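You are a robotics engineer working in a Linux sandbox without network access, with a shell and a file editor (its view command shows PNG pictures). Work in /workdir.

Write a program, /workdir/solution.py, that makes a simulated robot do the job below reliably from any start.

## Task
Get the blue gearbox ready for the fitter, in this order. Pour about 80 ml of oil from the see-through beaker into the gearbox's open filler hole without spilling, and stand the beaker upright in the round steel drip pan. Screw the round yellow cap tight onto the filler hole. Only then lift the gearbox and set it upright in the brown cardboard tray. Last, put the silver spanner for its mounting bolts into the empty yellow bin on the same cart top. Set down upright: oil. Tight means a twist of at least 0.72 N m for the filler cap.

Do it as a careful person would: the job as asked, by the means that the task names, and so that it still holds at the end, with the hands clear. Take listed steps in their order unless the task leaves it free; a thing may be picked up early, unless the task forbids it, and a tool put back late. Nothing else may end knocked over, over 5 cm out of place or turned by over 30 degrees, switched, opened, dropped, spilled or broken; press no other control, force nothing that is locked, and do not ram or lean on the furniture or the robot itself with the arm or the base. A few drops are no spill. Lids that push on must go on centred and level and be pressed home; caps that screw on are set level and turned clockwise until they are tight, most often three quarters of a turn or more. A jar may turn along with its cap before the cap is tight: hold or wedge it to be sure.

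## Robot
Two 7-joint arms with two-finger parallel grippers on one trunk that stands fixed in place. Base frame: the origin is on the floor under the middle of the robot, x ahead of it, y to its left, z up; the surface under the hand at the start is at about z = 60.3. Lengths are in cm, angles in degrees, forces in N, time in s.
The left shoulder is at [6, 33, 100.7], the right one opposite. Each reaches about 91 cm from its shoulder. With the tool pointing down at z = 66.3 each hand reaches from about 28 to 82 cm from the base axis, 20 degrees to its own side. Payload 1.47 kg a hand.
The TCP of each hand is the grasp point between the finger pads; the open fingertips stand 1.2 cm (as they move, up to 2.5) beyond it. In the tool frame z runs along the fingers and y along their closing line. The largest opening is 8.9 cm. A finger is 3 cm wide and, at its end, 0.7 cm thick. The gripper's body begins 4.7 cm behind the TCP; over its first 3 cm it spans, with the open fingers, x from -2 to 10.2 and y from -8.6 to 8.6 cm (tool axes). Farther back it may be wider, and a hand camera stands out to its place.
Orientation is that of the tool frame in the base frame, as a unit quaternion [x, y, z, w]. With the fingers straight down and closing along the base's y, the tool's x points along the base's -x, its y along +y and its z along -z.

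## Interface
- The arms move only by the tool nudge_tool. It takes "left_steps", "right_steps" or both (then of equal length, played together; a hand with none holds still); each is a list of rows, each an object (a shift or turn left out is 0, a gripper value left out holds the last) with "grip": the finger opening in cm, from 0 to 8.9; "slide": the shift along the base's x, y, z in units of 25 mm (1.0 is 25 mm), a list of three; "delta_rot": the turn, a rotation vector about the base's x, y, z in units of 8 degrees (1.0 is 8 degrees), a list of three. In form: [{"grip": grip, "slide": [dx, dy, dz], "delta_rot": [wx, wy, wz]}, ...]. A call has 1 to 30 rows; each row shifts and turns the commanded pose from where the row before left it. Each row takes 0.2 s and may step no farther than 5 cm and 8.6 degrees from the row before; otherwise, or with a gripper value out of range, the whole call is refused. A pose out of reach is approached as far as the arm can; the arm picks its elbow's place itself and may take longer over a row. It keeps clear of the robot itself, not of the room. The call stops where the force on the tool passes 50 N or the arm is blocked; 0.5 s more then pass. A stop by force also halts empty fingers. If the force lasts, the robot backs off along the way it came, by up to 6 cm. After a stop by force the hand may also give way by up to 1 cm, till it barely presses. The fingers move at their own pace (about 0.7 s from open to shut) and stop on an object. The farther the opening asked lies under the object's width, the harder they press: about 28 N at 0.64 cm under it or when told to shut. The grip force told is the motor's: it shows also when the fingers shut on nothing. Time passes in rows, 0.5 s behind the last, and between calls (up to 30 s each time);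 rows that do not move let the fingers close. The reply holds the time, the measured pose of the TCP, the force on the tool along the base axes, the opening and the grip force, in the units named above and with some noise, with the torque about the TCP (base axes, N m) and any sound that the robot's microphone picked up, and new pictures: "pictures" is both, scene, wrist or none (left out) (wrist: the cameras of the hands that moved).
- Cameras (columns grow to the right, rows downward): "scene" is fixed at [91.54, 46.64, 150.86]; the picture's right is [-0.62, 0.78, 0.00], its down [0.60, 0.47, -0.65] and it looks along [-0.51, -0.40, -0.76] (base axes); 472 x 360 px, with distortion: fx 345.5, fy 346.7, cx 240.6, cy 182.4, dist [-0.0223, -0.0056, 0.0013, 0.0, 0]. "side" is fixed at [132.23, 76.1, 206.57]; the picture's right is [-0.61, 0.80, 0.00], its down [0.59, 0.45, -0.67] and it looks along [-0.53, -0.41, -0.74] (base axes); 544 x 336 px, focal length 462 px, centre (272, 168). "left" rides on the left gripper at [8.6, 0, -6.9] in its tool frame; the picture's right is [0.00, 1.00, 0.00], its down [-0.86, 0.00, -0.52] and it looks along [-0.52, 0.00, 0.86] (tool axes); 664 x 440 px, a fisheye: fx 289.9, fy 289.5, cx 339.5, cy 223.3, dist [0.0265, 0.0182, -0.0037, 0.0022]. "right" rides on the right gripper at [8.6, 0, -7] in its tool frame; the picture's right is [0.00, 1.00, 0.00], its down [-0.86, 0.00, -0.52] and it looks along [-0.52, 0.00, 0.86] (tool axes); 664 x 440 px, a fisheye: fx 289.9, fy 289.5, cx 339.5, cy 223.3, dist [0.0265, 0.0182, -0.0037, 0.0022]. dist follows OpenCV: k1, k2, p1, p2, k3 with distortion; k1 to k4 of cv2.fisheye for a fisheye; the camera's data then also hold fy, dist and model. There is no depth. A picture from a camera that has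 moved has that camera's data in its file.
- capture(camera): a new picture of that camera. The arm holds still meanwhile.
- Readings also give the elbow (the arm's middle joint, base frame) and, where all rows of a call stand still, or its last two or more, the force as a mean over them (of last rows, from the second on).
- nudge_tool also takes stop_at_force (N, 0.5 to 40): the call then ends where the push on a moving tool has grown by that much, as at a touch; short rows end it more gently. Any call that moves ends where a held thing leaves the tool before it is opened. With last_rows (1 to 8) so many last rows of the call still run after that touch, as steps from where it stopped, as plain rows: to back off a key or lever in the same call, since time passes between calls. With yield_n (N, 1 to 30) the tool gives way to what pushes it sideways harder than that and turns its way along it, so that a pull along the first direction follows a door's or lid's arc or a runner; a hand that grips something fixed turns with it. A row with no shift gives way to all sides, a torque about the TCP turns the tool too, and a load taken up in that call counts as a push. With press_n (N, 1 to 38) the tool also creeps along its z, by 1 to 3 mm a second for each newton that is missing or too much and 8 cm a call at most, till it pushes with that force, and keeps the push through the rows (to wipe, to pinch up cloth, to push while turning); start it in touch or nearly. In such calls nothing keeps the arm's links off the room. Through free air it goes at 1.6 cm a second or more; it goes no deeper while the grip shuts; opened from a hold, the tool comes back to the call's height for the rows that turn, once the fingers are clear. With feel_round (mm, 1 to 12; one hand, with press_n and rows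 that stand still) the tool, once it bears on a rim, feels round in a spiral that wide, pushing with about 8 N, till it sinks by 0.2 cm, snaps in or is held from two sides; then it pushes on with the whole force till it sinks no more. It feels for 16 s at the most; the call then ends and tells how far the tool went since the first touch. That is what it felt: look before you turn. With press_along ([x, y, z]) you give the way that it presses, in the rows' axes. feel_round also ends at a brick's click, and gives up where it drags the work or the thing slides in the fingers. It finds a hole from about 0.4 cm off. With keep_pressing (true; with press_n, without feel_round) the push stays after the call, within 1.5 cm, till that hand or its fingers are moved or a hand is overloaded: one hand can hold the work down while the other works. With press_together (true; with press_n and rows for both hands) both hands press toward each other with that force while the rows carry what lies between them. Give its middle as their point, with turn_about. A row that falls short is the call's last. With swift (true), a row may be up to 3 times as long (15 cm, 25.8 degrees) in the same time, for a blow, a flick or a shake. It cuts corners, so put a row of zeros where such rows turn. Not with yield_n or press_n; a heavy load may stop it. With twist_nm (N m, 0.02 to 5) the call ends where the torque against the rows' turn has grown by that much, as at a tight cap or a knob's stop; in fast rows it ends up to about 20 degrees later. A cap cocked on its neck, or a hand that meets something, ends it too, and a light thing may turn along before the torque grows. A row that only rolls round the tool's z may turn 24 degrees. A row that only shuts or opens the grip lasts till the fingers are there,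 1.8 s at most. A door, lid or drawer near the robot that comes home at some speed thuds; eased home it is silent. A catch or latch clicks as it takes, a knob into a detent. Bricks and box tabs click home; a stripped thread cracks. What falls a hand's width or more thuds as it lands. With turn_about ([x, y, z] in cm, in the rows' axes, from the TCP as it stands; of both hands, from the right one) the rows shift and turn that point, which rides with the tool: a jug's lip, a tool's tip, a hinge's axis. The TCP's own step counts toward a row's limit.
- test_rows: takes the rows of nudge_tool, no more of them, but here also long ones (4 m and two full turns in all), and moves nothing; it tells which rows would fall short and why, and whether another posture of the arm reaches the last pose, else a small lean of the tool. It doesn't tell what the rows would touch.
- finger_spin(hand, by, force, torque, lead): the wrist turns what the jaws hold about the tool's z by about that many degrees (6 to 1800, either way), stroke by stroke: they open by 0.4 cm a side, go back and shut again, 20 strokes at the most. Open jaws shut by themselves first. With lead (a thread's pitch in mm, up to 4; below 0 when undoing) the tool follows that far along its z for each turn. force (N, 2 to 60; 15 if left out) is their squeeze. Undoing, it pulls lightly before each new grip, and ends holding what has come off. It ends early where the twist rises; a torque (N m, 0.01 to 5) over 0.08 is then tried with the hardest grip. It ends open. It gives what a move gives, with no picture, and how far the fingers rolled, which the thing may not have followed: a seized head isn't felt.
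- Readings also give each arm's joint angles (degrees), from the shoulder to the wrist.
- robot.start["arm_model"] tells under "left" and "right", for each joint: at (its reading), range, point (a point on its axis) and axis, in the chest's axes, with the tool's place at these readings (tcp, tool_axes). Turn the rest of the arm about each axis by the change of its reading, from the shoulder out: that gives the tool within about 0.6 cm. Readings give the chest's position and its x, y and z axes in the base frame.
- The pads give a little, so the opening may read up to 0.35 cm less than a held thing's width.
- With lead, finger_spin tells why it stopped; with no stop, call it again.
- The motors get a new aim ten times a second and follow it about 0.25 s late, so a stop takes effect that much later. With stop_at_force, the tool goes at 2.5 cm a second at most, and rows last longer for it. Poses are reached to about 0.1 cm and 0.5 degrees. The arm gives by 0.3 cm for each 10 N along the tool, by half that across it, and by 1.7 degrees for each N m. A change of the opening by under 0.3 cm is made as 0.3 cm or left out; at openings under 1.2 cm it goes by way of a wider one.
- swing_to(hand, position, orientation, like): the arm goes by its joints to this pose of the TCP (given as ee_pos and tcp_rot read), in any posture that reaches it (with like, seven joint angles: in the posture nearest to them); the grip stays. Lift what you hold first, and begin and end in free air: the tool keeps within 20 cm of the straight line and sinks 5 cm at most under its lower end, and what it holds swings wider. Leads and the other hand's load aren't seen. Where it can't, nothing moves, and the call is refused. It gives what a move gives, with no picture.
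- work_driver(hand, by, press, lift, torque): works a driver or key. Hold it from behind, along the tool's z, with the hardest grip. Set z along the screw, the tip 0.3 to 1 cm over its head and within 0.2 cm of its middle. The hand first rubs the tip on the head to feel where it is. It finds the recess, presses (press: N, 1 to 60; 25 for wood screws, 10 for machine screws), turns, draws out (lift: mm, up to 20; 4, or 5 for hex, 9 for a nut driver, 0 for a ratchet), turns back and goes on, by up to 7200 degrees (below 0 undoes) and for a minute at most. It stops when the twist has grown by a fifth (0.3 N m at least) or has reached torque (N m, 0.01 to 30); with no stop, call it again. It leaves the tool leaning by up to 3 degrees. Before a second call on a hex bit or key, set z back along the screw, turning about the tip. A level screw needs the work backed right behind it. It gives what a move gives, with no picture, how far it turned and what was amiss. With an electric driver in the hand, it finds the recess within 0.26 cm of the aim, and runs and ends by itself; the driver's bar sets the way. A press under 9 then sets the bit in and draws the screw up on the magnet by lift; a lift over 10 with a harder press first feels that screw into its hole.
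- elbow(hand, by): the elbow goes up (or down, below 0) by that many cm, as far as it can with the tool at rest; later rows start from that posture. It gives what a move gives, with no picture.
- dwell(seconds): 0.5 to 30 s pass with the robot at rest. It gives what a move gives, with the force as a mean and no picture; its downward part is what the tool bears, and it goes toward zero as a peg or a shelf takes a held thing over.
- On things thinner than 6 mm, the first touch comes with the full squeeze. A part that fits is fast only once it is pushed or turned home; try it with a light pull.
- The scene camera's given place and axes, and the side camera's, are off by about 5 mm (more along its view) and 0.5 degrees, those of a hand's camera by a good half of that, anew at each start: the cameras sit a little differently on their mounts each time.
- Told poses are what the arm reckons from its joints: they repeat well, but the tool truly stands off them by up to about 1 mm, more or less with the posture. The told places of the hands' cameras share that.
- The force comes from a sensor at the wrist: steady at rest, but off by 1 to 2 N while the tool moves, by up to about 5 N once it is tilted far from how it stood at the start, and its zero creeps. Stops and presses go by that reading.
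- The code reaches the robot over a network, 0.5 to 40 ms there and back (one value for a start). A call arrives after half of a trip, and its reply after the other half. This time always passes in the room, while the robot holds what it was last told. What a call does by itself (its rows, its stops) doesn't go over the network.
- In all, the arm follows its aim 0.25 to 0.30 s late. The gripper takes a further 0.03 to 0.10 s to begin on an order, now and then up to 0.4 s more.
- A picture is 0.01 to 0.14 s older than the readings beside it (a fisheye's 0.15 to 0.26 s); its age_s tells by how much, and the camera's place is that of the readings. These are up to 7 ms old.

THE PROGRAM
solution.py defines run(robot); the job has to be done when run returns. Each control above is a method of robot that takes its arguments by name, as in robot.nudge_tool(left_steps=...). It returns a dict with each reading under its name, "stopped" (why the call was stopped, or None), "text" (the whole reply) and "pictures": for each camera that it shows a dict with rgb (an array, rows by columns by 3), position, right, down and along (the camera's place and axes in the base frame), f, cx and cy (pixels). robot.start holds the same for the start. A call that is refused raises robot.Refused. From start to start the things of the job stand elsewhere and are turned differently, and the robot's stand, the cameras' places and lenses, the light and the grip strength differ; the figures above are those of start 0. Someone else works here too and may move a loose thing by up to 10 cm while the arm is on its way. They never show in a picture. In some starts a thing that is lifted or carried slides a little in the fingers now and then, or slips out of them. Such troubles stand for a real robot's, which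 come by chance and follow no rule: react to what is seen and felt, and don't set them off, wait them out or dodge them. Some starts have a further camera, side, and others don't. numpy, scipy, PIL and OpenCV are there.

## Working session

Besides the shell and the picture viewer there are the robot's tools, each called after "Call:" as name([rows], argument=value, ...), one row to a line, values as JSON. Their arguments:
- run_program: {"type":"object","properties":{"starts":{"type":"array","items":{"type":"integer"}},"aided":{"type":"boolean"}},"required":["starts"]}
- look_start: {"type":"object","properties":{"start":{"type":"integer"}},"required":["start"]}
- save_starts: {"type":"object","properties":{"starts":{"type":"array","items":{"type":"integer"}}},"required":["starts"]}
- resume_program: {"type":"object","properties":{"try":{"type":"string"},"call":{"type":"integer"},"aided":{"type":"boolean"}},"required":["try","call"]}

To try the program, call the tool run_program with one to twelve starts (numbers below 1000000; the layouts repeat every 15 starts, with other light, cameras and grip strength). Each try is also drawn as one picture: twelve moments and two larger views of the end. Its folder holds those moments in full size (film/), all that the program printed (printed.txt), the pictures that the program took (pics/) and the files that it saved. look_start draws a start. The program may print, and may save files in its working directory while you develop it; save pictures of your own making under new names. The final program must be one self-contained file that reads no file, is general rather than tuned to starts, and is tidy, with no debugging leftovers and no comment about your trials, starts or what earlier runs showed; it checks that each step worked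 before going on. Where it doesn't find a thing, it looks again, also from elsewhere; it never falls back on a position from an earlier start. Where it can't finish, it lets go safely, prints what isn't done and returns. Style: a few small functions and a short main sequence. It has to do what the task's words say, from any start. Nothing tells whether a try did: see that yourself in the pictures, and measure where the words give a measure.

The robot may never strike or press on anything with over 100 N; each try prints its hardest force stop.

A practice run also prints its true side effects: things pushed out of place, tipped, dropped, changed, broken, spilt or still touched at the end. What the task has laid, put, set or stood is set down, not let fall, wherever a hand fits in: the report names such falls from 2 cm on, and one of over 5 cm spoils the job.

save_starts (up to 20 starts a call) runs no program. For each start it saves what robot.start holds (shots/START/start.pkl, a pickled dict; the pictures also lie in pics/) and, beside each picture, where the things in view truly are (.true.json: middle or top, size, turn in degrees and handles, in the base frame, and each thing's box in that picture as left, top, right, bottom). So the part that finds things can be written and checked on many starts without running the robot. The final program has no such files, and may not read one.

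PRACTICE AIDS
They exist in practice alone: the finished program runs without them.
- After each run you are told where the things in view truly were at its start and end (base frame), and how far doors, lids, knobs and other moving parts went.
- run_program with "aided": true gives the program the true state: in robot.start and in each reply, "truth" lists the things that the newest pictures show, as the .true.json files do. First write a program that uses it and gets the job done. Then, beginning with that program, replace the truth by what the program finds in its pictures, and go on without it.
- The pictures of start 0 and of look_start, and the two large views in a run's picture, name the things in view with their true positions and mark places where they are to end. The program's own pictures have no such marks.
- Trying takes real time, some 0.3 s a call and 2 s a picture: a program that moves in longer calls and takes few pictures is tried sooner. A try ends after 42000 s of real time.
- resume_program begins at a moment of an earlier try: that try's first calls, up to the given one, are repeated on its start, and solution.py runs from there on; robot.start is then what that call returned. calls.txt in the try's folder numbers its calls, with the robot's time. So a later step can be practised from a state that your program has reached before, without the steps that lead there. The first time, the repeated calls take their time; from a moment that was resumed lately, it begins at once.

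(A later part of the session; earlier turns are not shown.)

```bash
cd /workdir; cat src/a_head.py src/b_vision.py
```

```text
"""Fill, cap and pack a gearbox, then put its spanner away.

Lengths are in cm, angles in degrees, forces in N. A thing's place is (x, y, yaw); a hand's pose is
(x, y, z, yaw, tilt, roll). Things are found by their outlines in the hand cameras' pictures.
"""
from collections import namedtuple

import cv2
import numpy as np
from scipy.ndimage import gaussian_filter, map_coordinates
from scipy.optimize import brentq, least_squares
from scipy.spatial.distance import cdist
from scipy.spatial.transform import Rotation

TABLE = 60.3
FLOOR = 0.4                  # of the pan, the tray and the bin, above the table
NECK_TOP, CAP_TOP = TABLE + 11.76, TABLE + 12.2
HOLE_RADIUS, BODY_RADIUS, CAP_RADIUS = 2.33, 5.57, 3.15
BEAKER_HEIGHT, RIM_RADIUS = 12.0, 3.565
WIDTHS = {"beaker": (6.4, 7.4), "cap": (5.85, 6.85), "shaft": (0.8, 2.8), "spanner": (0.25, 1.9)}    # in a grip
OPEN = 8.9
CRUISE = TABLE + 26          # hands travel at this height
FLAT = 35                    # a hand that tilts by more may come into line with the forearm
SHOULDER_TORQUE = 48.5       # N m
GENTLE = 0.5                 # the pace with a load


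class Failed(Exception):
    """A step did not work."""


def require(condition, complaint):
    if not condition:
        raise Failed(complaint)


# ---------------------------------------------------------------- geometry

def stack(*columns):
    return np.stack(np.broadcast_arrays(*columns), -1).astype(float)


def grid(*axes):
    """All combinations of the axes' values, as one flat array per axis."""
    return [a.ravel() for a in np.meshgrid(*axes, indexing="ij")]


def wrap(angle):
    return (angle + 180) % 360 - 180


def ramp(value, low, high):
    return np.clip((value - low) / (high - low), 0, 1)


def frame(yaw, tilt=0.0, roll=0.0):
    """Tool axes: camera side facing `yaw`, fingers leaning that way by `tilt`, then rolled about that way."""
    angles = stack(yaw, roll, np.negative(tilt))
    matrices = Rotation.from_euler("ZXY", angles.reshape(-1, 3), degrees=True).as_matrix() * [1, -1, -1]
    return matrices.reshape(angles.shape + (3,))


def axes(pose):
    return frame(pose[..., 3], pose[..., 4], pose[..., 5])


def turn(yaw):
    return frame(yaw) * [1, -1, -1]


def ahead(yaw, distance, z=0.0):
    return stack(distance * np.cos(np.radians(yaw)), distance * np.sin(np.radians(yaw)), z)


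def at(place, z):
    return stack(place[..., 0], place[..., 1], z)


def aim(point, yaw, tilt=0.0, roll=0.0, offset=(0, 0, 0)):
    """The hand pose that brings the tool-frame point `offset` to `point`."""
    position = point - (frame(yaw, tilt, roll) @ np.array(offset, float)[..., None])[..., 0]
    return stack(*np.moveaxis(position, -1, 0), yaw, tilt, roll)


def shifted(pose, by):
    return pose + stack(*np.moveaxis(np.array(by, float), -1, 0), 0, 0, 0)


def raised(pose, height):
    return shifted(pose, stack(0, 0, height))


def cruising(pose):
    return raised(pose, np.maximum(CRUISE - pose[..., 2], 0))


def beside(pose, place, lift=0.0):
    """A hand pose given in a thing's own axes, in the base frame."""
    position = (turn(place[..., 2]) @ pose[..., :3, None])[..., 0] + at(place, lift)
    return aim(position, pose[..., 3] + place[..., 2], pose[..., 4], pose[..., 5])


def backed_off(pose, distance):
    return shifted(pose, -distance * axes(pose)[..., 2])


def wrist(pose):
    return backed_off(pose, 24.7)[..., :3]


def carried(shape, pose):
    """Tool-frame points in the base frame."""
    return pose[..., None, :3] + shape @ np.swapaxes(axes(pose), -1, -2)


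# ---------------------------------------------------------------- what things look like

def ring(radius, z, x=0.0, y=0.0, count=24):
    """A level circle as (point, tangent) pairs; array arguments give several circles."""
    angles = np.linspace(0, 360, count, endpoint=False)
    points = stack(x, y, z)[..., None, :] + ahead(angles, np.asarray(radius)[..., None])
    return np.stack(np.broadcast_arrays(points, ahead(angles + 90, 1)), -2)


def lines(z, *corners, step=1.0):
    """A level polyline and its mirror image across the x axis, as (point, tangent) pairs."""
    pairs = []
    for a, b in zip(corners, corners[1:]):
        a, b = np.append(a, z), np.append(b, z)
        count = max(1, round(np.linalg.norm(b - a) / step))
        pairs += [(a + (b - a) * (i + 0.5) / count, (b - a) / np.linalg.norm(b - a)) for i in range(count)]
    return np.concatenate([pairs, np.array(pairs) * [1, -1, 1]])


def oblong(z, x, y, step):
    return lines(z, (-x, 0), (-x, y), (x, y), (x, 0), step=step)


SHOULDER = ring(BODY_RADIUS, TABLE + 8.38, count=36)
HOLE = ring(HOLE_RADIUS, NECK_TOP, count=36)
FITTINGS = [lines(TABLE + 1, (5.4, 5), (8.4, 5), (8.4, 2.8)), lines(TABLE + 1, (-5.4, 5), (-8.4, 5), (-8.4, 0)),
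            lines(TABLE + 5.5, (8.6, 0.65), (12.6, 0.65), (12.6, 0), step=0.7),
            lines(TABLE + 5.7, (6.5, 1), (11, 1), (11, 0), step=0.7) @ turn(90).T]
PAINT = [("blue", 1, ring(4.4, TABLE + 9.2, count=8)), ("blue", 0.5, ring(0.8, TABLE + 7, x=7, count=4))]
SPANNER_END = 10.4           # from its middle


def spanner_looks(lean):
    """The spanner, lying flat or with its open end (lean > 0) or its ring propped up."""
    def propped(outline):
        return outline @ (frame(0, lean) * [1, -1, -1]).T + [[0, 0, spanner_middle(lean)], [0, 0, 0]]

    outlines = [ring(1.45, 0.6, x=-8.93, count=16), ring(0.8, 0.6, x=-8.93, count=10),
                lines(0.6, (-7.2, 0.56), (6.3, 0.56), step=1.1),
                lines(0.6, (6.6, 0.56), (8, 1.5), (10.35, 1.45), step=0.6),
                lines(0.6, (10.35, 0.74), (8.78, 0.74), (8.78, 0), step=0.6)]
    shank, around = propped(lines(0.6, (-7, 0), (8, 0), step=2)), propped(lines(0.6, (-6, 1.6), (6, 1.6), step=3))
    return Looks(1.8, 360, [propped(outline) for outline in outlines],
                 [("glint", 1.4, shank), ("grey", 0.6, shank), ("grey", 0.6, around), ("yellow", 0.6, around)])


def spanner_middle(lean):
    return TABLE + SPANNER_END * np.sin(np.radians(abs(lean)))


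# the score from which on a find is sure, the turn after which it looks alike, outlines, [(colour, weight, where)]
Looks = namedtuple("Looks", "sure period outlines patches")
LOOKS = {
    "gearbox": Looks(1.35, 360, [SHOULDER, HOLE, *FITTINGS], PAINT),
    "cap": Looks(1.8, 0, [ring(CAP_RADIUS, TABLE + 1.5, count=48), ring(CAP_RADIUS, TABLE)],
                 [("yellow", 1, ring(2, TABLE + 0.8, count=8)), ("yellow", -1, ring(4.6, TABLE + 0.8, count=8))]),
    "beaker": Looks(1.1, 0, [ring(RIM_RADIUS, TABLE + BEAKER_HEIGHT, count=60), ring(3.17, TABLE)],
                    [("tan", 0.5, ring(1.5, TABLE + 3, count=6)), ("tan", 0.3, ring(1.5, TABLE + 9, count=6)),
                     ("brown", -0.5, ring(5.5, TABLE + 3, count=6))]),
    "pan": Looks(1.05, 0, [ring(6.15, TABLE + 6, count=48), ring(5.45, TABLE + 0.3)],
                 [("grey", 0.3, ring(3, TABLE + 2))]),
    "tray": Looks(1.6, 180, [oblong(TABLE + 4.8, 12.75, 9.8, 1.3)],
                  [("brown", 1, oblong(TABLE + 4.8, 11, 8, 5)), ("brown", -0.5, oblong(TABLE + 4.8, 15, 12, 6))]),
    "bin": Looks(1.65, 360, [lines(TABLE + 13, (-8.3, 9.6), (13.3, 9.6), (13.3, 0), step=1.3),
                             lines(TABLE + 7.4, (-13.4, 9.5), (-13.4, 0), step=1.3)],
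                 [("yellow", 1, oblong(TABLE + 11, 11, 8, 5))]),
    "spanner": spanner_looks(0),
}
SPANNER_ON_EDGE = Looks(1.7, 180, [lines(TABLE + 2.2, (-7, 0.3), (7, 0.3), step=1.4),
                                   lines(TABLE + 3, (7.6, 0.4), (10.4, 0.4), (10.4, 0), step=0.5),
                                   lines(TABLE + 3, (-7.6, 0.4), (-10.4, 0.4), (-10.4, 0), step=0.5)],
                        [("glint", 2.2, lines(TABLE + 2.2, (-9, 0), (9, 0), step=1.5))])
CAPPED_GEARBOX = LOOKS["gearbox"]._replace(outlines=[SHOULDER, ring(CAP_RADIUS, CAP_TOP, count=36), *FITTINGS])


# ---------------------------------------------------------------- seeing

class View:
    """A hand camera's picture, white-balanced on the gripper's body at its lower edge."""

    def __init__(self, picture, mount):
        self.camera, self.mount = picture, mount
        rgb = cv2.GaussianBlur(picture["rgb"].astype(np.float32), (0, 0), 0.8) + 4
        column = int(picture["cx"])
        white = np.median(rgb[-15:-2, column - 60:column + 60], (0, 1))
        r, g, b = np.moveaxis(np.log(rgb / white), -1, 0)
        self.image = np.dstack([(r + g + b) / 3, (r + g) / 2 - b, r - g])    # light, yellowness, redness

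    def pixels(self, points, mount=None):
        """Where points show; `mount` is the camera's shift and turn from its nominal place."""
        c, mount = self.camera, self.mount if mount is None else mount
        local = (points - c["position"]) @ np.array([c["right"], c["down"], c["along"]]).T - mount[:3]
        local = local @ Rotation.from_rotvec(mount[3:], degrees=True).as_matrix()
        across = np.hypot(local[..., 0], local[..., 1]) + 1e-9
        angle = np.arctan2(across, local[..., 2])
        scale = angle * np.polyval([*c["dist"][::-1], 1], angle ** 2) / across
        return local[..., :2] * scale[..., None] * [c["f"], c["fy"]] + [c["cx"] - 0.5, c["cy"] - 0.5]

    def trace(self, outline, mount=None):
        """An outline's pixels and its normals there (outward for a ring)."""
        pixels = self.pixels(outline[..., 0, :], mount)
        normals = (self.pixels(outline[..., 0, :] + 0.05 * outline[..., 1, :], mount) - pixels) @ [[0, 1], [-1, 0]]
        return pixels, normals / (np.linalg.norm(normals, axis=-1, keepdims=True) + 1e-9)

    def sample(self, pixels):
        return np.stack([map_coordinates(self.image[..., i], [pixels[..., 1], pixels[..., 0]], order=1, cval=np.nan)
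                         for i in range(3)], -1)

    def contrast(self, outline):
        """How the picture changes across each point of an outline."""
        pixels, normals = self.trace(outline)
        return np.nan_to_num(self.sample(pixels + normals) - self.sample(pixels - normals))


def colours(image):
    """How well each pixel fits each colour, from 0 to 1."""
    light, yellowness, redness = np.moveaxis(image, -1, 0)
    yellow = ramp(yellowness - 2 * redness, 0.35, 0.65)
    grey = ramp(abs(yellowness) + abs(redness), 0.45, 0.25) * ramp(light, -1.2, -0.7)
    thin_and_bright = cv2.morphologyEx(np.nan_to_num(light), cv2.MORPH_TOPHAT, np.ones((7, 7)))
    return {"yellow": yellow,
            "brown": ramp(redness, 0.08, 0.16) * (1 - yellow),
            "tan": ramp(yellowness, 0.0, 0.15) * (1 - yellow),
            "blue": ramp(-yellowness - redness, 0.3, 0.55) * ramp(light, -2.0, -1.5),
            "grey": grey,
            "glint": grey * ramp(thin_and_bright, 0.04, 0.15)}


def level_maps(views, xs, ys, z):
    """Colours and edge directions (as doubled angles) in the plane at height z, over all views."""
    plane = stack(xs[:, None], ys, z)
    maps, total = {}, 0
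    for view in views:
        smooth = cv2.GaussianBlur(view.image, (0, 0), 20 / max(view.camera["position"][2] - z, 10))
        image = cv2.remap(smooth, view.pixels(plane).astype(np.float32), None, cv2.INTER_LINEAR,
                          borderValue=(np.nan,) * 3)
        along_x, along_y = np.gradient(image, axis=(0, 1))
        slope = np.nan_to_num(along_x + 1j * along_y)
        layers = dict(colours(image), edge=(slope ** 2).sum(-1) / ((abs(slope) ** 2).sum(-1) + 0.025 ** 2))
        trust = (image[..., 0] > -3) * (30 / np.linalg.norm(plane - view.camera["position"], axis=-1)) ** 4
        total = total + trust
        for key, layer in layers.items():
            maps[key] = maps.get(key, 0) + np.nan_to_num(layer) * trust
    return {key: gaussian_filter(layer / (total + 0.02), 1.0)[::2, ::2].astype(layers[key].dtype)
            for key, layer in maps.items()}


def search(views, looks, low, high, lift):
    """The few places between the corners `low` and `high` at which a thing's looks fit best, with their scores."""
    cell, border = 0.4, 50
    xs, ys = (np.arange(a - border * cell, b + border * cell, cell / 2) for a, b in zip(low, high))
    outline = np.concatenate(looks.outlines)
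    terms = [("edge", point, -complex(way[0], -way[1]) ** 2 / len(outline)) for point, way in outline]
    terms += [(colour, point, weight / len(where) / 2)
              for colour, weight, where in looks.patches for point in where[:, 0]]
    maps = {level: level_maps(views, xs, ys, level * cell + lift)
            for level in {round(point[2] / cell) for _, point, _ in terms}}

    def score_map(yaw):
        spin, total = complex(*ahead(yaw, 1)[:2]), 0
        for key, (x, y, z), weight in terms:
            offset = complex(x, y) * spin / cell
            i, j = round(offset.real), round(offset.imag)
            layer = maps[round(z / cell)][key][border + i:i - border, border + j:j - border]
            total = total + (layer * (weight / spin ** 2 if key == "edge" else weight)).real
        return total

    yaws = np.arange(0, max(looks.period, 1), 4)
    scores = np.array([score_map(yaw) for yaw in yaws])
    for _ in range(4):
        k, i, j = np.unravel_index(scores.argmax(), scores.shape)
        yield np.array([low[0] + i * cell, low[1] + j * cell, yaws[k]]), scores[k, i, j]
        scores[:, max(i - 25, 0):i + 26, max(j - 25, 0):j + 26] = -1


def nearest_edges(view, outline, mount, reach):
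    """For each point of an outline the edge nearby in the picture: its pixel, its normal and its strength."""
    pixels, normals = view.trace(outline, mount)
    steps = np.arange(-reach - 1, reach + 1.01, 0.2)
    profile = view.sample(pixels[:, None] + steps[:, None] * normals[:, None])
    contrast = np.nan_to_num(np.linalg.norm(profile[:, 8:] - profile[:, :-8], axis=-1))
    steps, peaks = steps[5:-5], contrast[:, 1:-1]
    peaks = peaks * (peaks >= np.maximum(contrast[:, 2:], contrast[:, :-2]))
    pick = (np.sqrt(peaks) * np.exp(-(steps / reach) ** 2)).argmax(1)
    return pixels + steps[pick, None] * normals, normals, ramp(peaks[np.arange(len(pick)), pick], 0.02, 0.08)


def fit_outline(views, model, guess, spread, reaches=(10, 6, 3, 2)):
    """Fit model(values) -> (outline, camera mount or None) to the edges in the views.

    Gives the values and, for each view, the share of the outline that lies on an edge.
    """
    def misses(values):
        outline, mount = model(values)
        return np.array([((view.pixels(outline[:, 0], mount) - pixels) * normals).sum(1)
                         for view, (pixels, normals, _) in zip(views, found)])

    values = guess = np.array(guess, float)
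    for reach in reaches:
        found = [nearest_edges(view, *model(values), reach) for view in views]
        strength = np.array([edges[2] for edges in found])
        values = least_squares(lambda v: np.r_[(misses(v) * strength).ravel(), (v - guess) / spread],
                               values, loss="cauchy", f_scale=reach / 3, max_nfev=15).x
    return values, ((abs(misses(values)) < 1.5) * strength).mean(1)


def refine(views, looks, place, lift=0.0):
    """A thing's exact place near a guess, and the share of its outline that shows there in the best view."""
    outline = np.concatenate(looks.outlines)
    place, shares = fit_outline(views, lambda p: (outline @ turn(p[2]).T + [at(p, lift), np.zeros(3)], None),
                                place, [2, 2, 10])
    return place, shares.max()


def find(views, looks, low, high, lift=0.0):
    """A thing's place between the corners `low` and `high`, and how sure that is."""
    fits = [(*refine(views, looks, place, lift), score) for place, score in search(views, looks, low, high, lift)]
    return max(((place, share + score) for place, share, score in fits), key=lambda fit: fit[1])
```

```bash
cd /workdir; cat src/c_room.py src/d_robot.py src/e_look.py
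```

```text
# ---------------------------------------------------------------- room to move

# upright solids: (x, y, half length, half width, rounding, height)
HOUSING = [(0, 0, 0, 0, BODY_RADIUS, 8.4), (0, 0, 0, 0, 4.4, 9.4), (0, 0, 0, 0, CAP_RADIUS, 12.3)]
FEET_AND_BOSS = [(0, 0, 8.4, 5, 0, 1.7), (7, 0, 1.3, 2.8, 0, 8.3)]
SHAFTS = [(10, 0, 2.6, 0.65, 0, 6.2), (0, 8, 1, 3, 0, 6.7)]
SOLIDS = {"gearbox": HOUSING + FEET_AND_BOSS + SHAFTS, "cap": [(0, 0, 0, 0, CAP_RADIUS, 1.6)],
          "beaker": [(0, 0, 0, 0, RIM_RADIUS, BEAKER_HEIGHT)], "pan": [(0, 0, 0, 0, 6.2, 6)],
          "tray": [(0, 0, 13, 10, 0, 4.9)], "bin": [(0, 0, 13.6, 10, 0, 13)],
          "spanner": [(0, 0, SPANNER_END, 1.5, 0, 0.8)]}
ROBOT_BEAM = [(0, 0, 16, 50, 0, 14)]
HOLLOW = "tray", "bin"
WALL = 0.7


def fingertip(width):
    """How far the fingers reach beyond the grasp point at this opening."""
    return 2.46 - 0.105 * (width / 2 - 0.95) ** 2


def hand_shape(width):
    """Tool-frame points on the outside of a hand with this opening."""
    finger = [(0, fingertip(width)), (0.7, fingertip(width)), (1.5, 0.3), (0, -1), (1.5, -1.5), (2.5, -3),
              (3.5, -5), (4.3, -6.5), (4.3, -8)]
    half = [(x, width / 2 + y, z) for x in (-1.5, 0, 1.5) for y, z in finger]
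    half += [(x, y, z) for x in (-2, 2.5) for y in (2, 5.4) for z in (-4.7, -8, -12, -16)]
    half += [(x, 1.4, z) for x in (6, 10.5) for z in (-6.3, -9.5)] + [(-5.8, 2.5, z) for z in (-8, -12)]
    half += [(x, y, z) for x, y in ((5, 0), (0, 5), (-5, 0)) for z in (-20, -26)]
    return np.concatenate([half, np.array(half) * [1, -1, 1]])


def clearance(points, solids, place=np.zeros(3), within=False):
    """The least distance of each set of points from a thing's solids or, `within` it, from its wall."""
    x, y, z = np.moveaxis((points - at(place, TABLE)) @ turn(place[2]), -1, 0)

    def beyond(a, b):
        return np.hypot(np.maximum(a, 0), np.maximum(b, 0)) + np.minimum(np.maximum(a, b), 0)

    gaps = []
    for centre_x, centre_y, half_x, half_y, rounding, height in solids:
        level = beyond(abs(x - centre_x) - half_x, abs(y - centre_y) - half_y) - rounding
        gaps.append(beyond(-level - WALL if within else level, z - height).min(-1))
    return np.min(gaps, 0)


def tight(margin):
    """The cost of a margin: it grows beyond any use as the margin vanishes."""
    return 1 / np.maximum(margin, 1e-3)


def cheapest(cost, what):
    require(cost.min() < 20, f"there is no room to {what}")
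    return np.unravel_index(cost.argmin(), cost.shape)


# ---------------------------------------------------------------- the robot

def effort(paths):
    """The rows that it takes, at full pace, to get to each point along paths that are played together."""
    steps = np.diff(paths, axis=1)
    rows = np.maximum(np.linalg.norm(steps[..., :3], axis=-1) / 3, np.linalg.norm(steps[..., 3:], axis=-1) / 5)
    return np.r_[0, np.cumsum(rows.max(0) + 1e-6)]


def rows_along(poses):
    turns = Rotation.from_matrix(axes(poses[1:]) @ np.swapaxes(axes(poses[:-1]), -1, -2)).as_rotvec(degrees=True)
    return [{"slide": (slide / 2.5).tolist(), "delta_rot": (spin / 8).tolist()}
            for slide, spin in zip(np.diff(poses[:, :3], axis=0), turns)]


class Linkage:
    """An arm's seven joints. Its methods work on many postures at once."""

    def __init__(self, model, chest):
        self.points = np.array([*model["point"], model["tcp"]]) + chest
        self.rest, self.ways, self.limits = (np.array(model[key], float) for key in ("at", "axis", "range"))
        self.tool = np.array(model["tool_axes"]).T

    def links(self, joints):
        """The points of the joints and the tool, the joints' axes, and the tool's axes."""
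        spin, points, ways = np.eye(3), [self.points[0] + 0 * joints[:, :3]], []
        for way, link, angle in zip(self.ways, np.diff(self.points, axis=0), (joints - self.rest).T):
            spin = spin @ Rotation.from_rotvec(way * angle[:, None], degrees=True).as_matrix()
            ways.append(spin @ way)
            points.append(points[-1] + spin @ link)
        return np.stack(points, 1), np.stack(ways, 1), spin @ self.tool

    def reach(self, joints, poses, rounds):
        """The postures that come of moving to these poses with the least joint motion, and how far they miss."""
        for _ in range(rounds):
            points, ways, tool = self.links(joints)
            miss = np.c_[(poses[:, :3] - points[:, -1]) / 100,
                         Rotation.from_matrix(axes(poses) @ np.swapaxes(tool, 1, 2)).as_rotvec()]
            effect = np.concatenate([np.cross(ways, points[:, -1:] - points[:, :-1]) / 100, ways], -1)
            step = (effect @ np.linalg.solve(np.swapaxes(effect, 1, 2) @ effect + 1e-4 * np.eye(6), miss[..., None]))[..., 0]
            joints = joints + np.degrees(step) / np.maximum(abs(step).max(1, keepdims=True) / 0.4, 1)
        return joints, 100 * np.linalg.norm(miss, axis=1)

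    def leeway(self, joints):
        return np.minimum(joints - self.limits[:, 0], self.limits[:, 1] - joints).min(1)

    def strength(self, joints):
        """The load that the shoulder can bear at the tool, beside the arm's own weight."""
        points, ways, _ = self.links(joints)
        elbow, wrist, tool = abs(np.cross(points[:, [3, 4, 7]] - points[:, 1:2], ways[:, 1:2])[..., 2]).T / 100
        return (SHOULDER_TORQUE - 37.6 * elbow - 33.9 * wrist) / np.maximum(tool, 0.3) - 6.2


class Arm:
    """One arm with its gripper and camera."""

    def __init__(self, cell, name, side):
        self.cell, self.name, self.side = cell, name, side
        self.shoulder = np.array(cell.reply["chest position"]) + [6, 33 * side, 0]
        self.linkage = Linkage(cell.reply["arm_model"][name], cell.reply["chest position"])
        self.parked = aim(np.array([38, 50 * side, 100]), 0)
        self.mount = np.zeros(6)
        self.taken_from = None       # where the hand took up what it holds

    def read(self, key):
        return np.array(self.cell.reply[f"{self.name}_{key}"], float)

    def bearing(self, pose):
        return np.degrees(np.arctan2(pose[..., 1] - self.shoulder[1], pose[..., 0] - self.shoulder[0]))

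    def unwound(self, pose):
        """The same pose, with its yaw within the wrist's range."""
        return aim(pose[:3], self.bearing(pose) + self.twist(pose), *pose[4:])

    @property
    def pose(self):
        upright = Rotation.from_quat(self.read("tcp_rot")).as_matrix() * [1, -1, -1]
        yaw, roll, dip = Rotation.from_matrix(upright).as_euler("ZXY", degrees=True)
        return self.unwound(np.r_[self.read("ee_pos"), yaw, -dip, roll])

    def spare_reach(self, poses):
        x, y, z = np.moveaxis(((self.shoulder - poses[..., :3])[..., None, :] @ axes(poses))[..., 0, :], -1, 0)
        return 64.9 - np.hypot(z + 24.7, np.hypot(x, y) - 7.6)

    def twist(self, poses):
        """How far the hand faces to the left of the arm's own direction."""
        return wrap(poses[..., 3] - self.bearing(poses))

    def strain(self, poses):
        """The cost of poses for which the arm is nearly stretched, folded or wound up, or its wrist straight."""
        spare = np.array([self.spare_reach(poses), self.spare_reach(cruising(poses))])
        twist = abs(self.twist(poses))
        other_arm = np.linalg.norm((wrist(poses) - self.shoulder * [1, -1, 1])[..., :2], axis=-1)
        return (2 * tight(spare.min(0) - 0.5) + 2 * tight(46 - spare.max(0)) + 15 * tight(160 - twist)
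                + 15 * tight(np.maximum(twist - 7, 4 * (FLAT - poses[..., 4]))) + 4 * tight(other_arm - 21))

    def crosses(self, start, end):
        """Whether a flat hand would pass the arm's own direction, where the wrist can flip over."""
        return (self.twist(start) * self.twist(end) < 0) & (np.minimum(start[..., 4], end[..., 4]) > FLAT)

    def path_to(self, pose):
        """The straight way to a pose, bent where it would pass too far from the shoulder or too near."""
        path = np.linspace(self.pose, self.unwound(pose), 40)
        spare = self.spare_reach(path)
        allowed = np.clip(spare, min(3, spare[0], spare[-1]), max(42, spare[0], spare[-1]))
        return shifted(path, ahead(self.bearing(path), spare - allowed))

    def go(self, pose, pace=1.0):
        self.cell.go({self: pose}, pace)

    def rise(self, pace=1.0):
        if self.pose[2] < CRUISE - 0.5:
            self.go(cruising(self.pose), pace)

    def travel(self, pose, pace=1.0):
        """Go to above a pose, over everything that stands on the cart."""
        self.rise(pace)
        if self.crosses(self.pose, pose):
            bearing = -15 * self.side
            self.go(aim(self.shoulder + ahead(bearing, 55, 3), bearing, self.pose[4]), pace)
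        self.go(cruising(pose), pace)

    def plain_posture(self, poses):
        return stack(-self.side * self.bearing(poses), 10, 0, 110, 0, 55, self.side * self.twist(poses))

    def swing(self, pose, posture=None):
        """Take up a pose with an empty hand, in the arm's plain posture unless another is given."""
        self.rise()
        posture = self.plain_posture(pose) if posture is None else posture
        try:
            self.cell.call("swing_to", hand=self.name, position=pose[:3].tolist(), like=posture.tolist(),
                           orientation=Rotation.from_matrix(axes(pose)).as_quat().tolist())
        except Failed:
            self.go(pose)

    def park(self):
        if np.linalg.norm(self.pose - self.parked) > 3:
            self.swing(self.parked)

    def grip(self, width):
        if abs(self.read("gripper_width") - width) > 0.2:
            self.cell.call("nudge_tool", **{f"{self.name}_steps": [{"grip": float(width)}]})

    def holds(self, name):
        return WIDTHS[name][0] < self.read("gripper_width") < WIDTHS[name][1] and self.read("grasp_force") > 8

    def touch_down(self, depth, force=3):
        """Sink slowly by up to `depth`; tells whether the hand or its load has touched something."""
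        return self.cell.play({self: self.path_to(raised(self.pose, -depth))}, 0.05, stop_at_force=force)

    def take_up(self, name):
        """Close the fingers on a thing and lift it off."""
        self.grip(0)
        require(self.holds(name), f"the fingers have not closed on the {name}")
        self.taken_from = self.pose
        self.go(raised(self.pose, 2), 0.2)
        require(self.holds(name), f"the {name} has slipped out")

    def set_down(self, pose, opening, clear, force=3, slack=2.0):
        """Lower the load to within `slack` of a pose, feeling the way from the height `clear` on, and leave it."""
        self.go(raised(pose, clear), GENTLE)
        touched = self.cell.play({self: self.path_to(raised(pose, 1))}, 0.2, stop_at_force=force + 2)
        require(touched or self.touch_down(2.5, force), "there is nothing to set the load on")
        require(self.pose[2] - pose[2] < slack, "something is in the way of the load")
        self.grip(opening)
        self.taken_from = None
        self.go(raised(self.pose, 5), 0.3)
        self.rise()

    def let_go(self):
        """Put back what the hand has taken up, and open it."""
        opening = min(self.read("gripper_width") + 2.5, OPEN)
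        if self.taken_from is not None and any(map(self.holds, WIDTHS)):
            self.travel(self.taken_from, GENTLE)
            self.set_down(self.taken_from, opening, clear=8, slack=8)
        self.taken_from = None
        self.grip(opening)

    def look(self):
        self.cell.call("dwell", seconds=0.5)
        return View(self.cell.robot.capture(camera=self.name)["pictures"][self.name], self.mount)


class Cell:
    """The robot and what it knows of the things on the cart."""

    def __init__(self, robot):
        self.robot, self.reply = robot, robot.start
        self.arms = self.left, self.right = Arm(self, "left", 1), Arm(self, "right", -1)
        self.looks = dict(LOOKS)             # of the things that are still to be handled
        self.places = dict.fromkeys(LOOKS)
        self.oil_at_start = None

    def call(self, tool, **arguments):
        try:
            self.reply = getattr(self.robot, tool)(**arguments)
        except self.robot.Refused as refusal:
            raise Failed(f"{tool} was refused: {refusal}") from None

    def play(self, paths, pace, **options):
        """Move hands along their paths together, easing in and out; tells whether the motion was stopped."""
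        rows = effort(np.array(list(paths.values()))) / pace
        calls = int(np.ceil(rows[-1] / 30))
        t = np.linspace(0, 1, int(np.ceil(rows[-1] / calls)) + 1)
        for i in range(calls):
            marks = (i + t * t * (3 - 2 * t)) / calls * rows[-1]
            steps = {f"{arm.name}_steps": rows_along(stack(*(np.interp(marks, rows, column) for column in path.T)))
                     for arm, path in paths.items()}
            self.call("nudge_tool", **steps, **options)
            if self.reply["stopped"]:
                return True
        return False

    def follow(self, paths, pace=1.0, **options):
        require(not self.play(paths, pace, **options), f"a move was stopped: {self.reply['stopped']}")
        for arm, path in paths.items():
            miss = arm.pose - path[-1]
            require(np.linalg.norm(miss[:3]) < 1.2 and abs(wrap(miss[3:])).max() < 3,
                    f"the {arm.name} arm fell short of its aim")

    def go(self, poses, pace=1.0, **options):
        self.follow({arm: arm.path_to(pose) for arm, pose in poses.items()}, pace, **options)

    def room(self, points, skip=()):
        """The least distance of each set of points from the things on the cart and from the robot's beam."""
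        gaps = [np.max([clearance(points, SOLIDS[name], place, within) for within in {False, name in HOLLOW}], 0)
                for name, place in self.places.items() if place is not None and name not in skip]
        return np.min([*gaps, clearance(points, ROBOT_BEAM)], 0)


# ---------------------------------------------------------------- finding things

CART = (20, -38), (92, 50)
VIEWPOINTS = np.array([[(47, 27, 95, 0, 0, 0), (47, -19, 95, 0, 0, 0)],
                       [(64, 22, 92, 0, 28, 0), (64, -14, 92, 0, 28, 0)],
                       [(42, 30, 87, -70, 10, 0), (42, -22, 87, 70, 10, 0)],
                       [(62, 30, 87, -70, 10, 0), (62, -14, 87, 70, 10, 0)]], float)


def around(place, distance=12):
    return place[:2] - distance, place[:2] + distance


def survey(cell, needed):
    """Find the things on the cart, from further viewpoints as long as a needed one is missing."""
    for arm, pose in zip(cell.arms, VIEWPOINTS[0]):
        arm.grip(OPEN)
        arm.swing(pose)
    views, missing = [arm.look() for arm in cell.arms], set(cell.looks)
    for poses in VIEWPOINTS[1:]:
        cell.go(dict(zip(cell.arms, poses)))
        views += [arm.look() for arm in cell.arms]
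        for name in list(missing):
            area = CART if name in needed or cell.places[name] is None else around(cell.places[name])
            place, sureness = find(views, cell.looks[name], *area)
            if sureness > cell.looks[name].sure:
                cell.places[name] = place
                missing.remove(name)
        if missing.isdisjoint(needed):
            break
    cell.go({arm: arm.parked for arm in cell.arms})
    require(missing.isdisjoint(needed), "not found: " + ", ".join(missing.intersection(needed)))


def relocate(cell, name, views, lift=0.0):
    """Find a thing anew around its last place; tells whether it has moved."""
    last = cell.places[name]
    place, sureness = find(views, cell.looks[name], *around(last), lift)
    require(sureness > 0.8 * cell.looks[name].sure, f"the {name} is out of sight")
    cell.places[name] = place
    return np.hypot(*(place - last)[:2]) > 1.5 or abs(wrap(place[2] - last[2])) > 6


def in_place(cell, name, views, slack=1.0):
    """Whether a thing shows where it is expected; if so, its place is made exact."""
    place, share = refine(views, cell.looks[name], cell.places[name])
    if share < 0.22 or np.hypot(*(place - cell.places[name])[:2]) > slack:
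        return False
    cell.places[name] = place
    return True


def approach(cell, name, plan, heights=(10, 5, 0), pace=1.0):
    """Lower hands to the poses that plan(cell) gives in a thing's own axes, starting afresh if it has moved."""
    for _ in range(4):
        poses = plan(cell)
        lift = CRUISE - min(pose[2] for pose in poses.values())
        for arm, pose in poses.items():
            arm.travel(beside(pose, cell.places[name], lift), pace)
        if relocate(cell, name, [arm.look() for arm in poses]):
            continue
        for height in heights:
            paths = {arm: arm.path_to(beside(pose, cell.places[name], height)) for arm, pose in poses.items()}
            if cell.play(paths, 0.25, stop_at_force=5) or not in_place(cell, name, [arm.look() for arm in poses]):
                break
        else:
            cell.go({arm: beside(pose, cell.places[name], heights[-1]) for arm, pose in poses.items()}, 0.1)
            return poses
    raise Failed(f"the hands do not get to the {name}")


def calibrate_cameras(cell):
    """Measure how each camera sits on its hand, from views of the gearbox from all sides."""
    def model(values):
        return np.concatenate([HOLE, SHOULDER]) + [at(values, 0), np.zeros(3)], values[2:]

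    for arm in cell.arms:
        views = []
        for yaw, height, *offset in ((-110, 18, 0, 0), (-110, 6, 0, 0), (-10, 6, -5, 4), (70, 6, 0, 0),
                                     (110, 18, -5, -5)):
            hole = at(cell.places["gearbox"], NECK_TOP)
            bearing = arm.bearing(hole)
            arm.go(aim(hole + turn(bearing) @ [*offset, height], bearing + yaw))
            views.append(arm.look())
            if len(views) == 1:
                relocate(cell, "gearbox", views)
        arm.park()
        guesses = stack(*cell.places["gearbox"][:2], *grid(*[np.linspace(-0.6, 0.6, 4)] * 2), 0, 0, 0, 0)
        fits = [fit_outline(views, model, guess, [1, 1, 0.5, 0.5, 0.5, 0.3, 0.3, 0.3], (16, 10, 5, 3, 2))
                for guess in guesses]
        values, shares = max(fits, key=lambda fit: fit[1].mean())
        require(shares.min() > 0.6, f"the {arm.name} camera's views of the gearbox do not agree")
        arm.mount = values[2:]
```

```bash
cd /workdir; cat src/f_oil.py src/g_cap.py
```

```text
# ---------------------------------------------------------------- the oil

DOSE = 80                            # ml
CLING = 11                           # ml: oil is thick, so this much more stays in the beaker than its lean allows
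BEAKER_TILT = 45                     # of the hand that holds the beaker upright; its camera looks into it
RIM_IN_HAND = np.array([0.5, 0, 2.8]) @ frame(0, BEAKER_TILT)
RIM = np.concatenate([ring(3.37, 0, count=48), ring(RIM_RADIUS, 0, count=48)])


def bore(depth):
    """The beaker's inner radius at a depth below its rim."""
    return 3.4 - depth / 30


def volume_below(depth, lean=0.0):
    """What the beaker holds below a level that meets its lower wall at this depth, when it leans."""
    depths = np.linspace(depth, BEAKER_HEIGHT - 0.3, 200)
    chord = np.clip((bore(0) - (depths - depth) / np.tan(np.radians(lean) + 1e-9)) / bore(depths), -1, 1)
    return np.mean(bore(depths) ** 2 * (np.arccos(chord) - chord * np.sqrt(1 - chord ** 2))) * np.ptp(depths)


def lean_keeping(volume):
    """The lean at which the beaker keeps just this volume."""
    return brentq(lambda lean: volume_below(0, lean) - max(volume, 1), 0, 89.9)


class HeldBeaker:
    """How the beaker sits in the hand: the middle of its rim, and the hand's tilt at which it stands upright."""

    def __init__(self, arm):
        self.arm, self.rim, self.tilt = arm, RIM_IN_HAND, BEAKER_TILT

    def placed(self, outline, rim, tilt):
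        """An outline, given from the middle of the rim, in the base frame."""
        hand = axes(self.arm.pose)
        middle = self.arm.pose[:3] + rim @ hand.T
        return outline @ frame(0, tilt) @ hand.T + np.stack([middle, 0 * middle], -2)[..., None, :, :]

    def find_rim(self, view):
        shifts = stack(*grid(np.arange(-0.8, 1.5, 0.1), np.arange(-0.3, 0.31, 0.1), np.arange(-2.5, 0.7, 0.08)))
        rims = RIM_IN_HAND + shifts @ frame(0, BEAKER_TILT)
        contrast = np.linalg.norm(view.contrast(self.placed(RIM[::2], rims, self.tilt)), axis=-1)
        self.rim, shares = fit_outline([view], lambda rim: (self.placed(RIM, rim, self.tilt), None),
                                       rims[np.minimum(contrast, 0.1).mean(-1).argmax()], 1, (3, 2))
        require(shares[0] > 0.4 and np.linalg.norm(self.rim - RIM_IN_HAND) < 1.3, "the beaker has slid in the hand")

    def measure(self):
        """The oil in the upright beaker. Its dark edge shows the level's depth, and how the beaker leans."""
        def level(x, y, depth):
            return self.placed(ring(bore(depth), -depth, x, y, count=48), self.rim, self.arm.pose[4])

        self.arm.cell.call("dwell", seconds=2)
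        view = self.arm.look()
        guesses = np.array(grid(np.arange(-1.5, 1.51, 0.1), np.arange(-0.3, 0.31, 0.1), np.arange(2, 11.5, 0.1)))
        for _ in range(2):
            self.find_rim(view)
            darker = np.sqrt(np.maximum(view.contrast(level(*guesses))[..., 0], 0)).mean(-1)
            (x, _, depth), shares = fit_outline([view], lambda values: (level(*values), None),
                                                guesses[:, darker.argmax()], 1, (2, 2))
            require(shares[0] > 0.7, "the oil's level does not show")
            self.tilt = self.arm.pose[4] - np.degrees(x / depth)
        return volume_below(depth)

    def standing(self, place, floor, yaw):
        """The hand's pose when the beaker stands on a floor."""
        return aim(at(place, TABLE + floor + BEAKER_HEIGHT), yaw, self.tilt, 0, self.rim)

    def pouring(self, hole, yaw, lean):
        """Hand poses that keep the beaker's lip over the filler hole, as low as the housing allows."""
        slope = np.tan(np.radians(np.maximum(lean, 0.1)))
        height = np.minimum(0.6 + np.maximum(2.7 / slope, BODY_RADIUS / slope - 3.4),
                            1.5 + (BEAKER_HEIGHT + 0.5) * np.cos(np.radians(lean)))
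        lip = self.rim + RIM_RADIUS * frame(0, self.tilt)[0]
        return aim(at(hole, NECK_TOP + height) - ahead(yaw, 0.3), yaw, self.tilt - lean, 0, lip)


def plan_beaker_grasp(cell, name="beaker"):
    """The pose in which the left hand holds the upright beaker where the named thing stands."""
    grasps = HeldBeaker(cell.left).standing(np.zeros(2), 0, np.arange(0, 360, 5))
    poses = beside(grasps, cell.places[name])
    room = cell.room(carried(hand_shape(OPEN), poses), skip=["beaker", "pan"])
    cost = tight(room) + 2 * cell.left.strain(poses)
    return {cell.left: grasps[cheapest(cost, "hold the beaker")]}


def plan_pour(cell):
    """The hand's pose, in the gearbox's axes, from which the beaker is leant over the filler hole."""
    leans = np.array([0, 25, 35, 45, 55, 65, 80])
    pours = HeldBeaker(cell.left).pouring(np.zeros(2), np.arange(0, 360, 5)[:, None], leans)
    poses = beside(pours, cell.places["gearbox"])
    wall = ring(3.4, np.array([0, -3, -6, -9, -12]), count=12)[..., 0, :].reshape(-1, 3)
    points = carried(np.concatenate([hand_shape(7), wall @ frame(0, BEAKER_TILT) + RIM_IN_HAND]), poses)
    room = np.minimum(cell.room(points, skip=["beaker", "gearbox"]),
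                      clearance(points, FEET_AND_BOSS + SHAFTS, cell.places["gearbox"]))
    return {cell.left: pours[cheapest((tight(room) + cell.left.strain(poses)).max(1), "pour")][0]}


def bring_beaker(cell, name, plan):
    """Carry the beaker to above its planned pose at a thing, after a look from where it does not hide that."""
    arm = cell.left
    for _ in range(4):
        grasp = plan(cell)[arm]
        pose = cruising(beside(grasp, cell.places[name]))
        lookouts = aim(at(cell.places[name], pose[2]) + ahead(pose[3] + np.arange(90, 271, 15), 24), *pose[3:])
        arm.travel(lookouts[(arm.strain(lookouts) + arm.crosses(lookouts, pose)).argmin()], GENTLE)
        if not relocate(cell, name, [arm.look()]):
            return arm.travel(beside(grasp, cell.places[name]), GENTLE)
    raise Failed(f"the beaker does not get to the {name}")


def pour(cell, beaker, volume, amount):
    """Pour an amount of the beaker's volume into the filler hole below its lip."""
    def lean_to(lean, pace):
        poses = beaker.pouring(cell.places["gearbox"], yaw, np.linspace(beaker.tilt - arm.pose[4], lean, 40)[1:])
        cell.follow({arm: np.array([arm.pose, *poses])}, pace)

    arm, yaw, brink = cell.left, cell.left.pose[3], lean_keeping(volume) - 8
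    try:
        lean_to(brink, GENTLE)
        view = arm.look()
        beaker.find_rim(view)
        require(in_place(cell, "gearbox", [view]), "the gearbox has moved")
        lean_to(lean_keeping(volume - amount - CLING), 0.12)
        cell.call("dwell", seconds=6)
        lean_to(brink, 0.4)
    finally:
        lean_to(0, GENTLE)


def stand_beaker(cell, beaker):
    """Stand the held beaker in the middle of the pan."""
    arm = cell.left
    bring_beaker(cell, "pan", lambda c: plan_beaker_grasp(c, "pan"))
    beaker.measure()
    arm.set_down(beaker.standing(cell.places["pan"], FLOOR, arm.pose[3]), OPEN, clear=8)
    cell.places["beaker"] = cell.places["pan"]
    views = [arm.look()]
    relocate(cell, "beaker", views, FLOOR)
    relocate(cell, "pan", views)
    require(np.hypot(*(cell.places["beaker"] - cell.places["pan"])[:2]) < 2.8, "the beaker is not in the pan")
    del cell.looks["beaker"], cell.looks["pan"]


def pour_oil(cell):
    arm, beaker = cell.left, HeldBeaker(cell.left)
    arm.grip(OPEN)
    approach(cell, "beaker", plan_beaker_grasp)
    arm.take_up("beaker")
    bring_beaker(cell, "gearbox", plan_pour)
    for _ in range(6):
        volume = beaker.measure()
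        cell.oil_at_start = cell.oil_at_start or volume
        lacking = DOSE - (cell.oil_at_start - volume)
        if lacking < 6:
            return stand_beaker(cell, beaker)
        pour(cell, beaker, volume, lacking - 1)
    raise Failed("the oil does not flow as it should")


# ---------------------------------------------------------------- the cap

TIGHT = 0.9                          # N m
CAP_GRIP = 0.7                       # the grasp point above the cap's top
CAP_TRAVEL = 0.4                     # from lying on the neck to tight
STROKE = 280                         # the most that the hand turns clockwise with one grip


def plan_from_above(cell, name, z, stroke=0):
    """The best pose of the right hand, pointing down, over a thing's middle, with room for a clockwise stroke."""
    grasps = aim(np.array([0, 0, z]), np.arange(0, 360, 10)[:, None] - np.linspace(0, stroke, 25))
    poses = beside(grasps, cell.places[name])
    cost = tight(cell.room(carried(hand_shape(OPEN), poses), skip=[name])) + cell.right.strain(poses)
    return {cell.right: grasps[cheapest(cost.max(1), f"reach the {name}")][0]}


def find_held_cap(arm):
    """The middle of the held cap's top, in the tool frame."""
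    def model(offset):
        return ring(CAP_RADIUS, 0, count=60) + [carried(offset[None], arm.pose)[0], np.zeros(3)], None

    offset, shares = fit_outline([arm.look()], model, [0, 0, CAP_GRIP], 0.5, (16, 10, 6, 3, 2))
    require(arm.holds("cap") and shares[0] > 0.6, "the cap does not sit right in the hand")
    return offset


def set_cap_on(cell):
    """Set the cap level on the filler neck; gives the pose from which to turn it."""
    arm = cell.right
    approach(cell, "cap", lambda c: plan_from_above(c, "cap", TABLE + 1.5 + CAP_GRIP))
    arm.take_up("cap")
    grasp = approach(cell, "gearbox", lambda c: plan_from_above(c, "gearbox", CAP_TOP + CAP_GRIP, STROKE), (10, 6, 3.4))
    start = beside(grasp[arm], cell.places["gearbox"])
    seat = aim(at(start, CAP_TOP + CAP_TRAVEL), start[3], offset=find_held_cap(arm))
    arm.go(raised(seat, 1.5), 0.2)
    require(arm.touch_down(2.2), "the cap does not meet the neck")
    if arm.pose[2] - seat[2] > 0.35:
        cell.call("nudge_tool", right_steps=[{}] * 5, press_n=8, feel_round=4)
    require(arm.holds("cap") and abs(arm.pose[2] - seat[2]) < 0.35, "the cap does not sit on the neck")
    arm.grip(8)
    arm.taken_from = None
    cell.looks["gearbox"] = CAPPED_GEARBOX
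    del cell.looks["cap"], cell.places["cap"]
    return start


def fit_cap(cell):
    """Set the cap on the filler neck and run it down the thread until it begins to bite."""
    arm = cell.right
    arm.grip(OPEN)
    if "cap" in cell.places:
        start = set_cap_on(cell)
    else:
        approach(cell, "gearbox", lambda c: plan_from_above(c, "gearbox", CAP_TOP + CAP_GRIP, STROKE))
        start = arm.pose
    for _ in range(4):
        arm.go(start, 1.1)
        arm.grip(0)
        require(arm.holds("cap"), "the hand has missed the cap")
        stroke = np.linspace(start, start - [0, 0, CAP_TRAVEL, STROKE, 0, 0])
        bites = cell.play({arm: stroke}, 1, twist_nm=0.2)
        arm.grip(8)
        if bites:
            arm.rise()
            return relocate(cell, "gearbox", [arm.look()])
    raise Failed("the cap does not catch the thread")


def plan_tightening(cell):
    """Poses in the gearbox's axes: of one hand on a shaft, then of the other on the cap."""
    shaft, tilt, roll = grid([0, 90], [30, 45, 55, 65], [-30, -15, 0, 15, 30])
    holds = aim(ahead(shaft, np.where(shaft, 9.4, 11.3), TABLE + 5.6), shaft + 180, tilt, roll, (0, 0, 1.2))
    turns = aim(np.array([0, 0, CAP_TOP + CAP_GRIP]), np.arange(0, 360, 10)[:, None] - [0, 20, 40])
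    place = cell.places["gearbox"]
    hold_poses, turn_poses = beside(holds, place), beside(turns, place)
    hold_points, turn_points = carried(hand_shape(5), hold_poses), carried(hand_shape(8), turn_poses)
    room = np.minimum(cell.room(hold_points, skip=["gearbox"]), 3 * clearance(hold_points, HOUSING + FEET_AND_BOSS, place))
    apart = np.array([[cdist(a, b.reshape(-1, 3)).min() for b in turn_points] for a in hold_points])
    cost = np.array([(tight(room) + holder.strain(hold_poses) + abs(roll) / 100
                      + 8 * tight(15 + holder.side * (wrist(hold_poses)[:, 1] - place[1])))[:, None]
                     + 2 * tight(apart - 2) + turner.strain(turn_poses).max(1)
                     for holder, turner in (cell.arms, cell.arms[::-1])])
    holder, hold, turning = cheapest(cost, "hold the gearbox")
    plan = {cell.arms[holder]: holds[hold], cell.arms[1 - holder]: turns[turning, 0]}
    for arm, width in zip(plan, (5, 8)):
        arm.grip(width)
    return plan


def tighten_cap(cell):
    """Hold the gearbox by a shaft and turn the cap until it is tight."""
    holder, turner = approach(cell, "gearbox", plan_tightening)
    holder.grip(0)
    require(holder.holds("shaft"), "the hand has missed the shaft")
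    start, twist = turner.pose, 0
    for _ in range(10):
        zero = turner.read("torque")[2]
        turner.grip(0)
        require(turner.holds("cap"), "the hand has missed the cap")
        while twist < TIGHT and start[3] - turner.pose[3] < 40:
            step = 1 if twist > 0.3 else 2.5
            cell.call("nudge_tool", **{f"{turner.name}_steps": [{"delta_rot": [0, 0, -step / 8]}, {}, {}]})
            twist = turner.read("torque")[2] - zero
        turner.grip(8)
        if twist >= TIGHT:
            break
        turner.go(start)
    holder.grip(5)
    for arm in (turner, holder):
        arm.rise()
    require(twist >= TIGHT, "the cap does not get tight")
```

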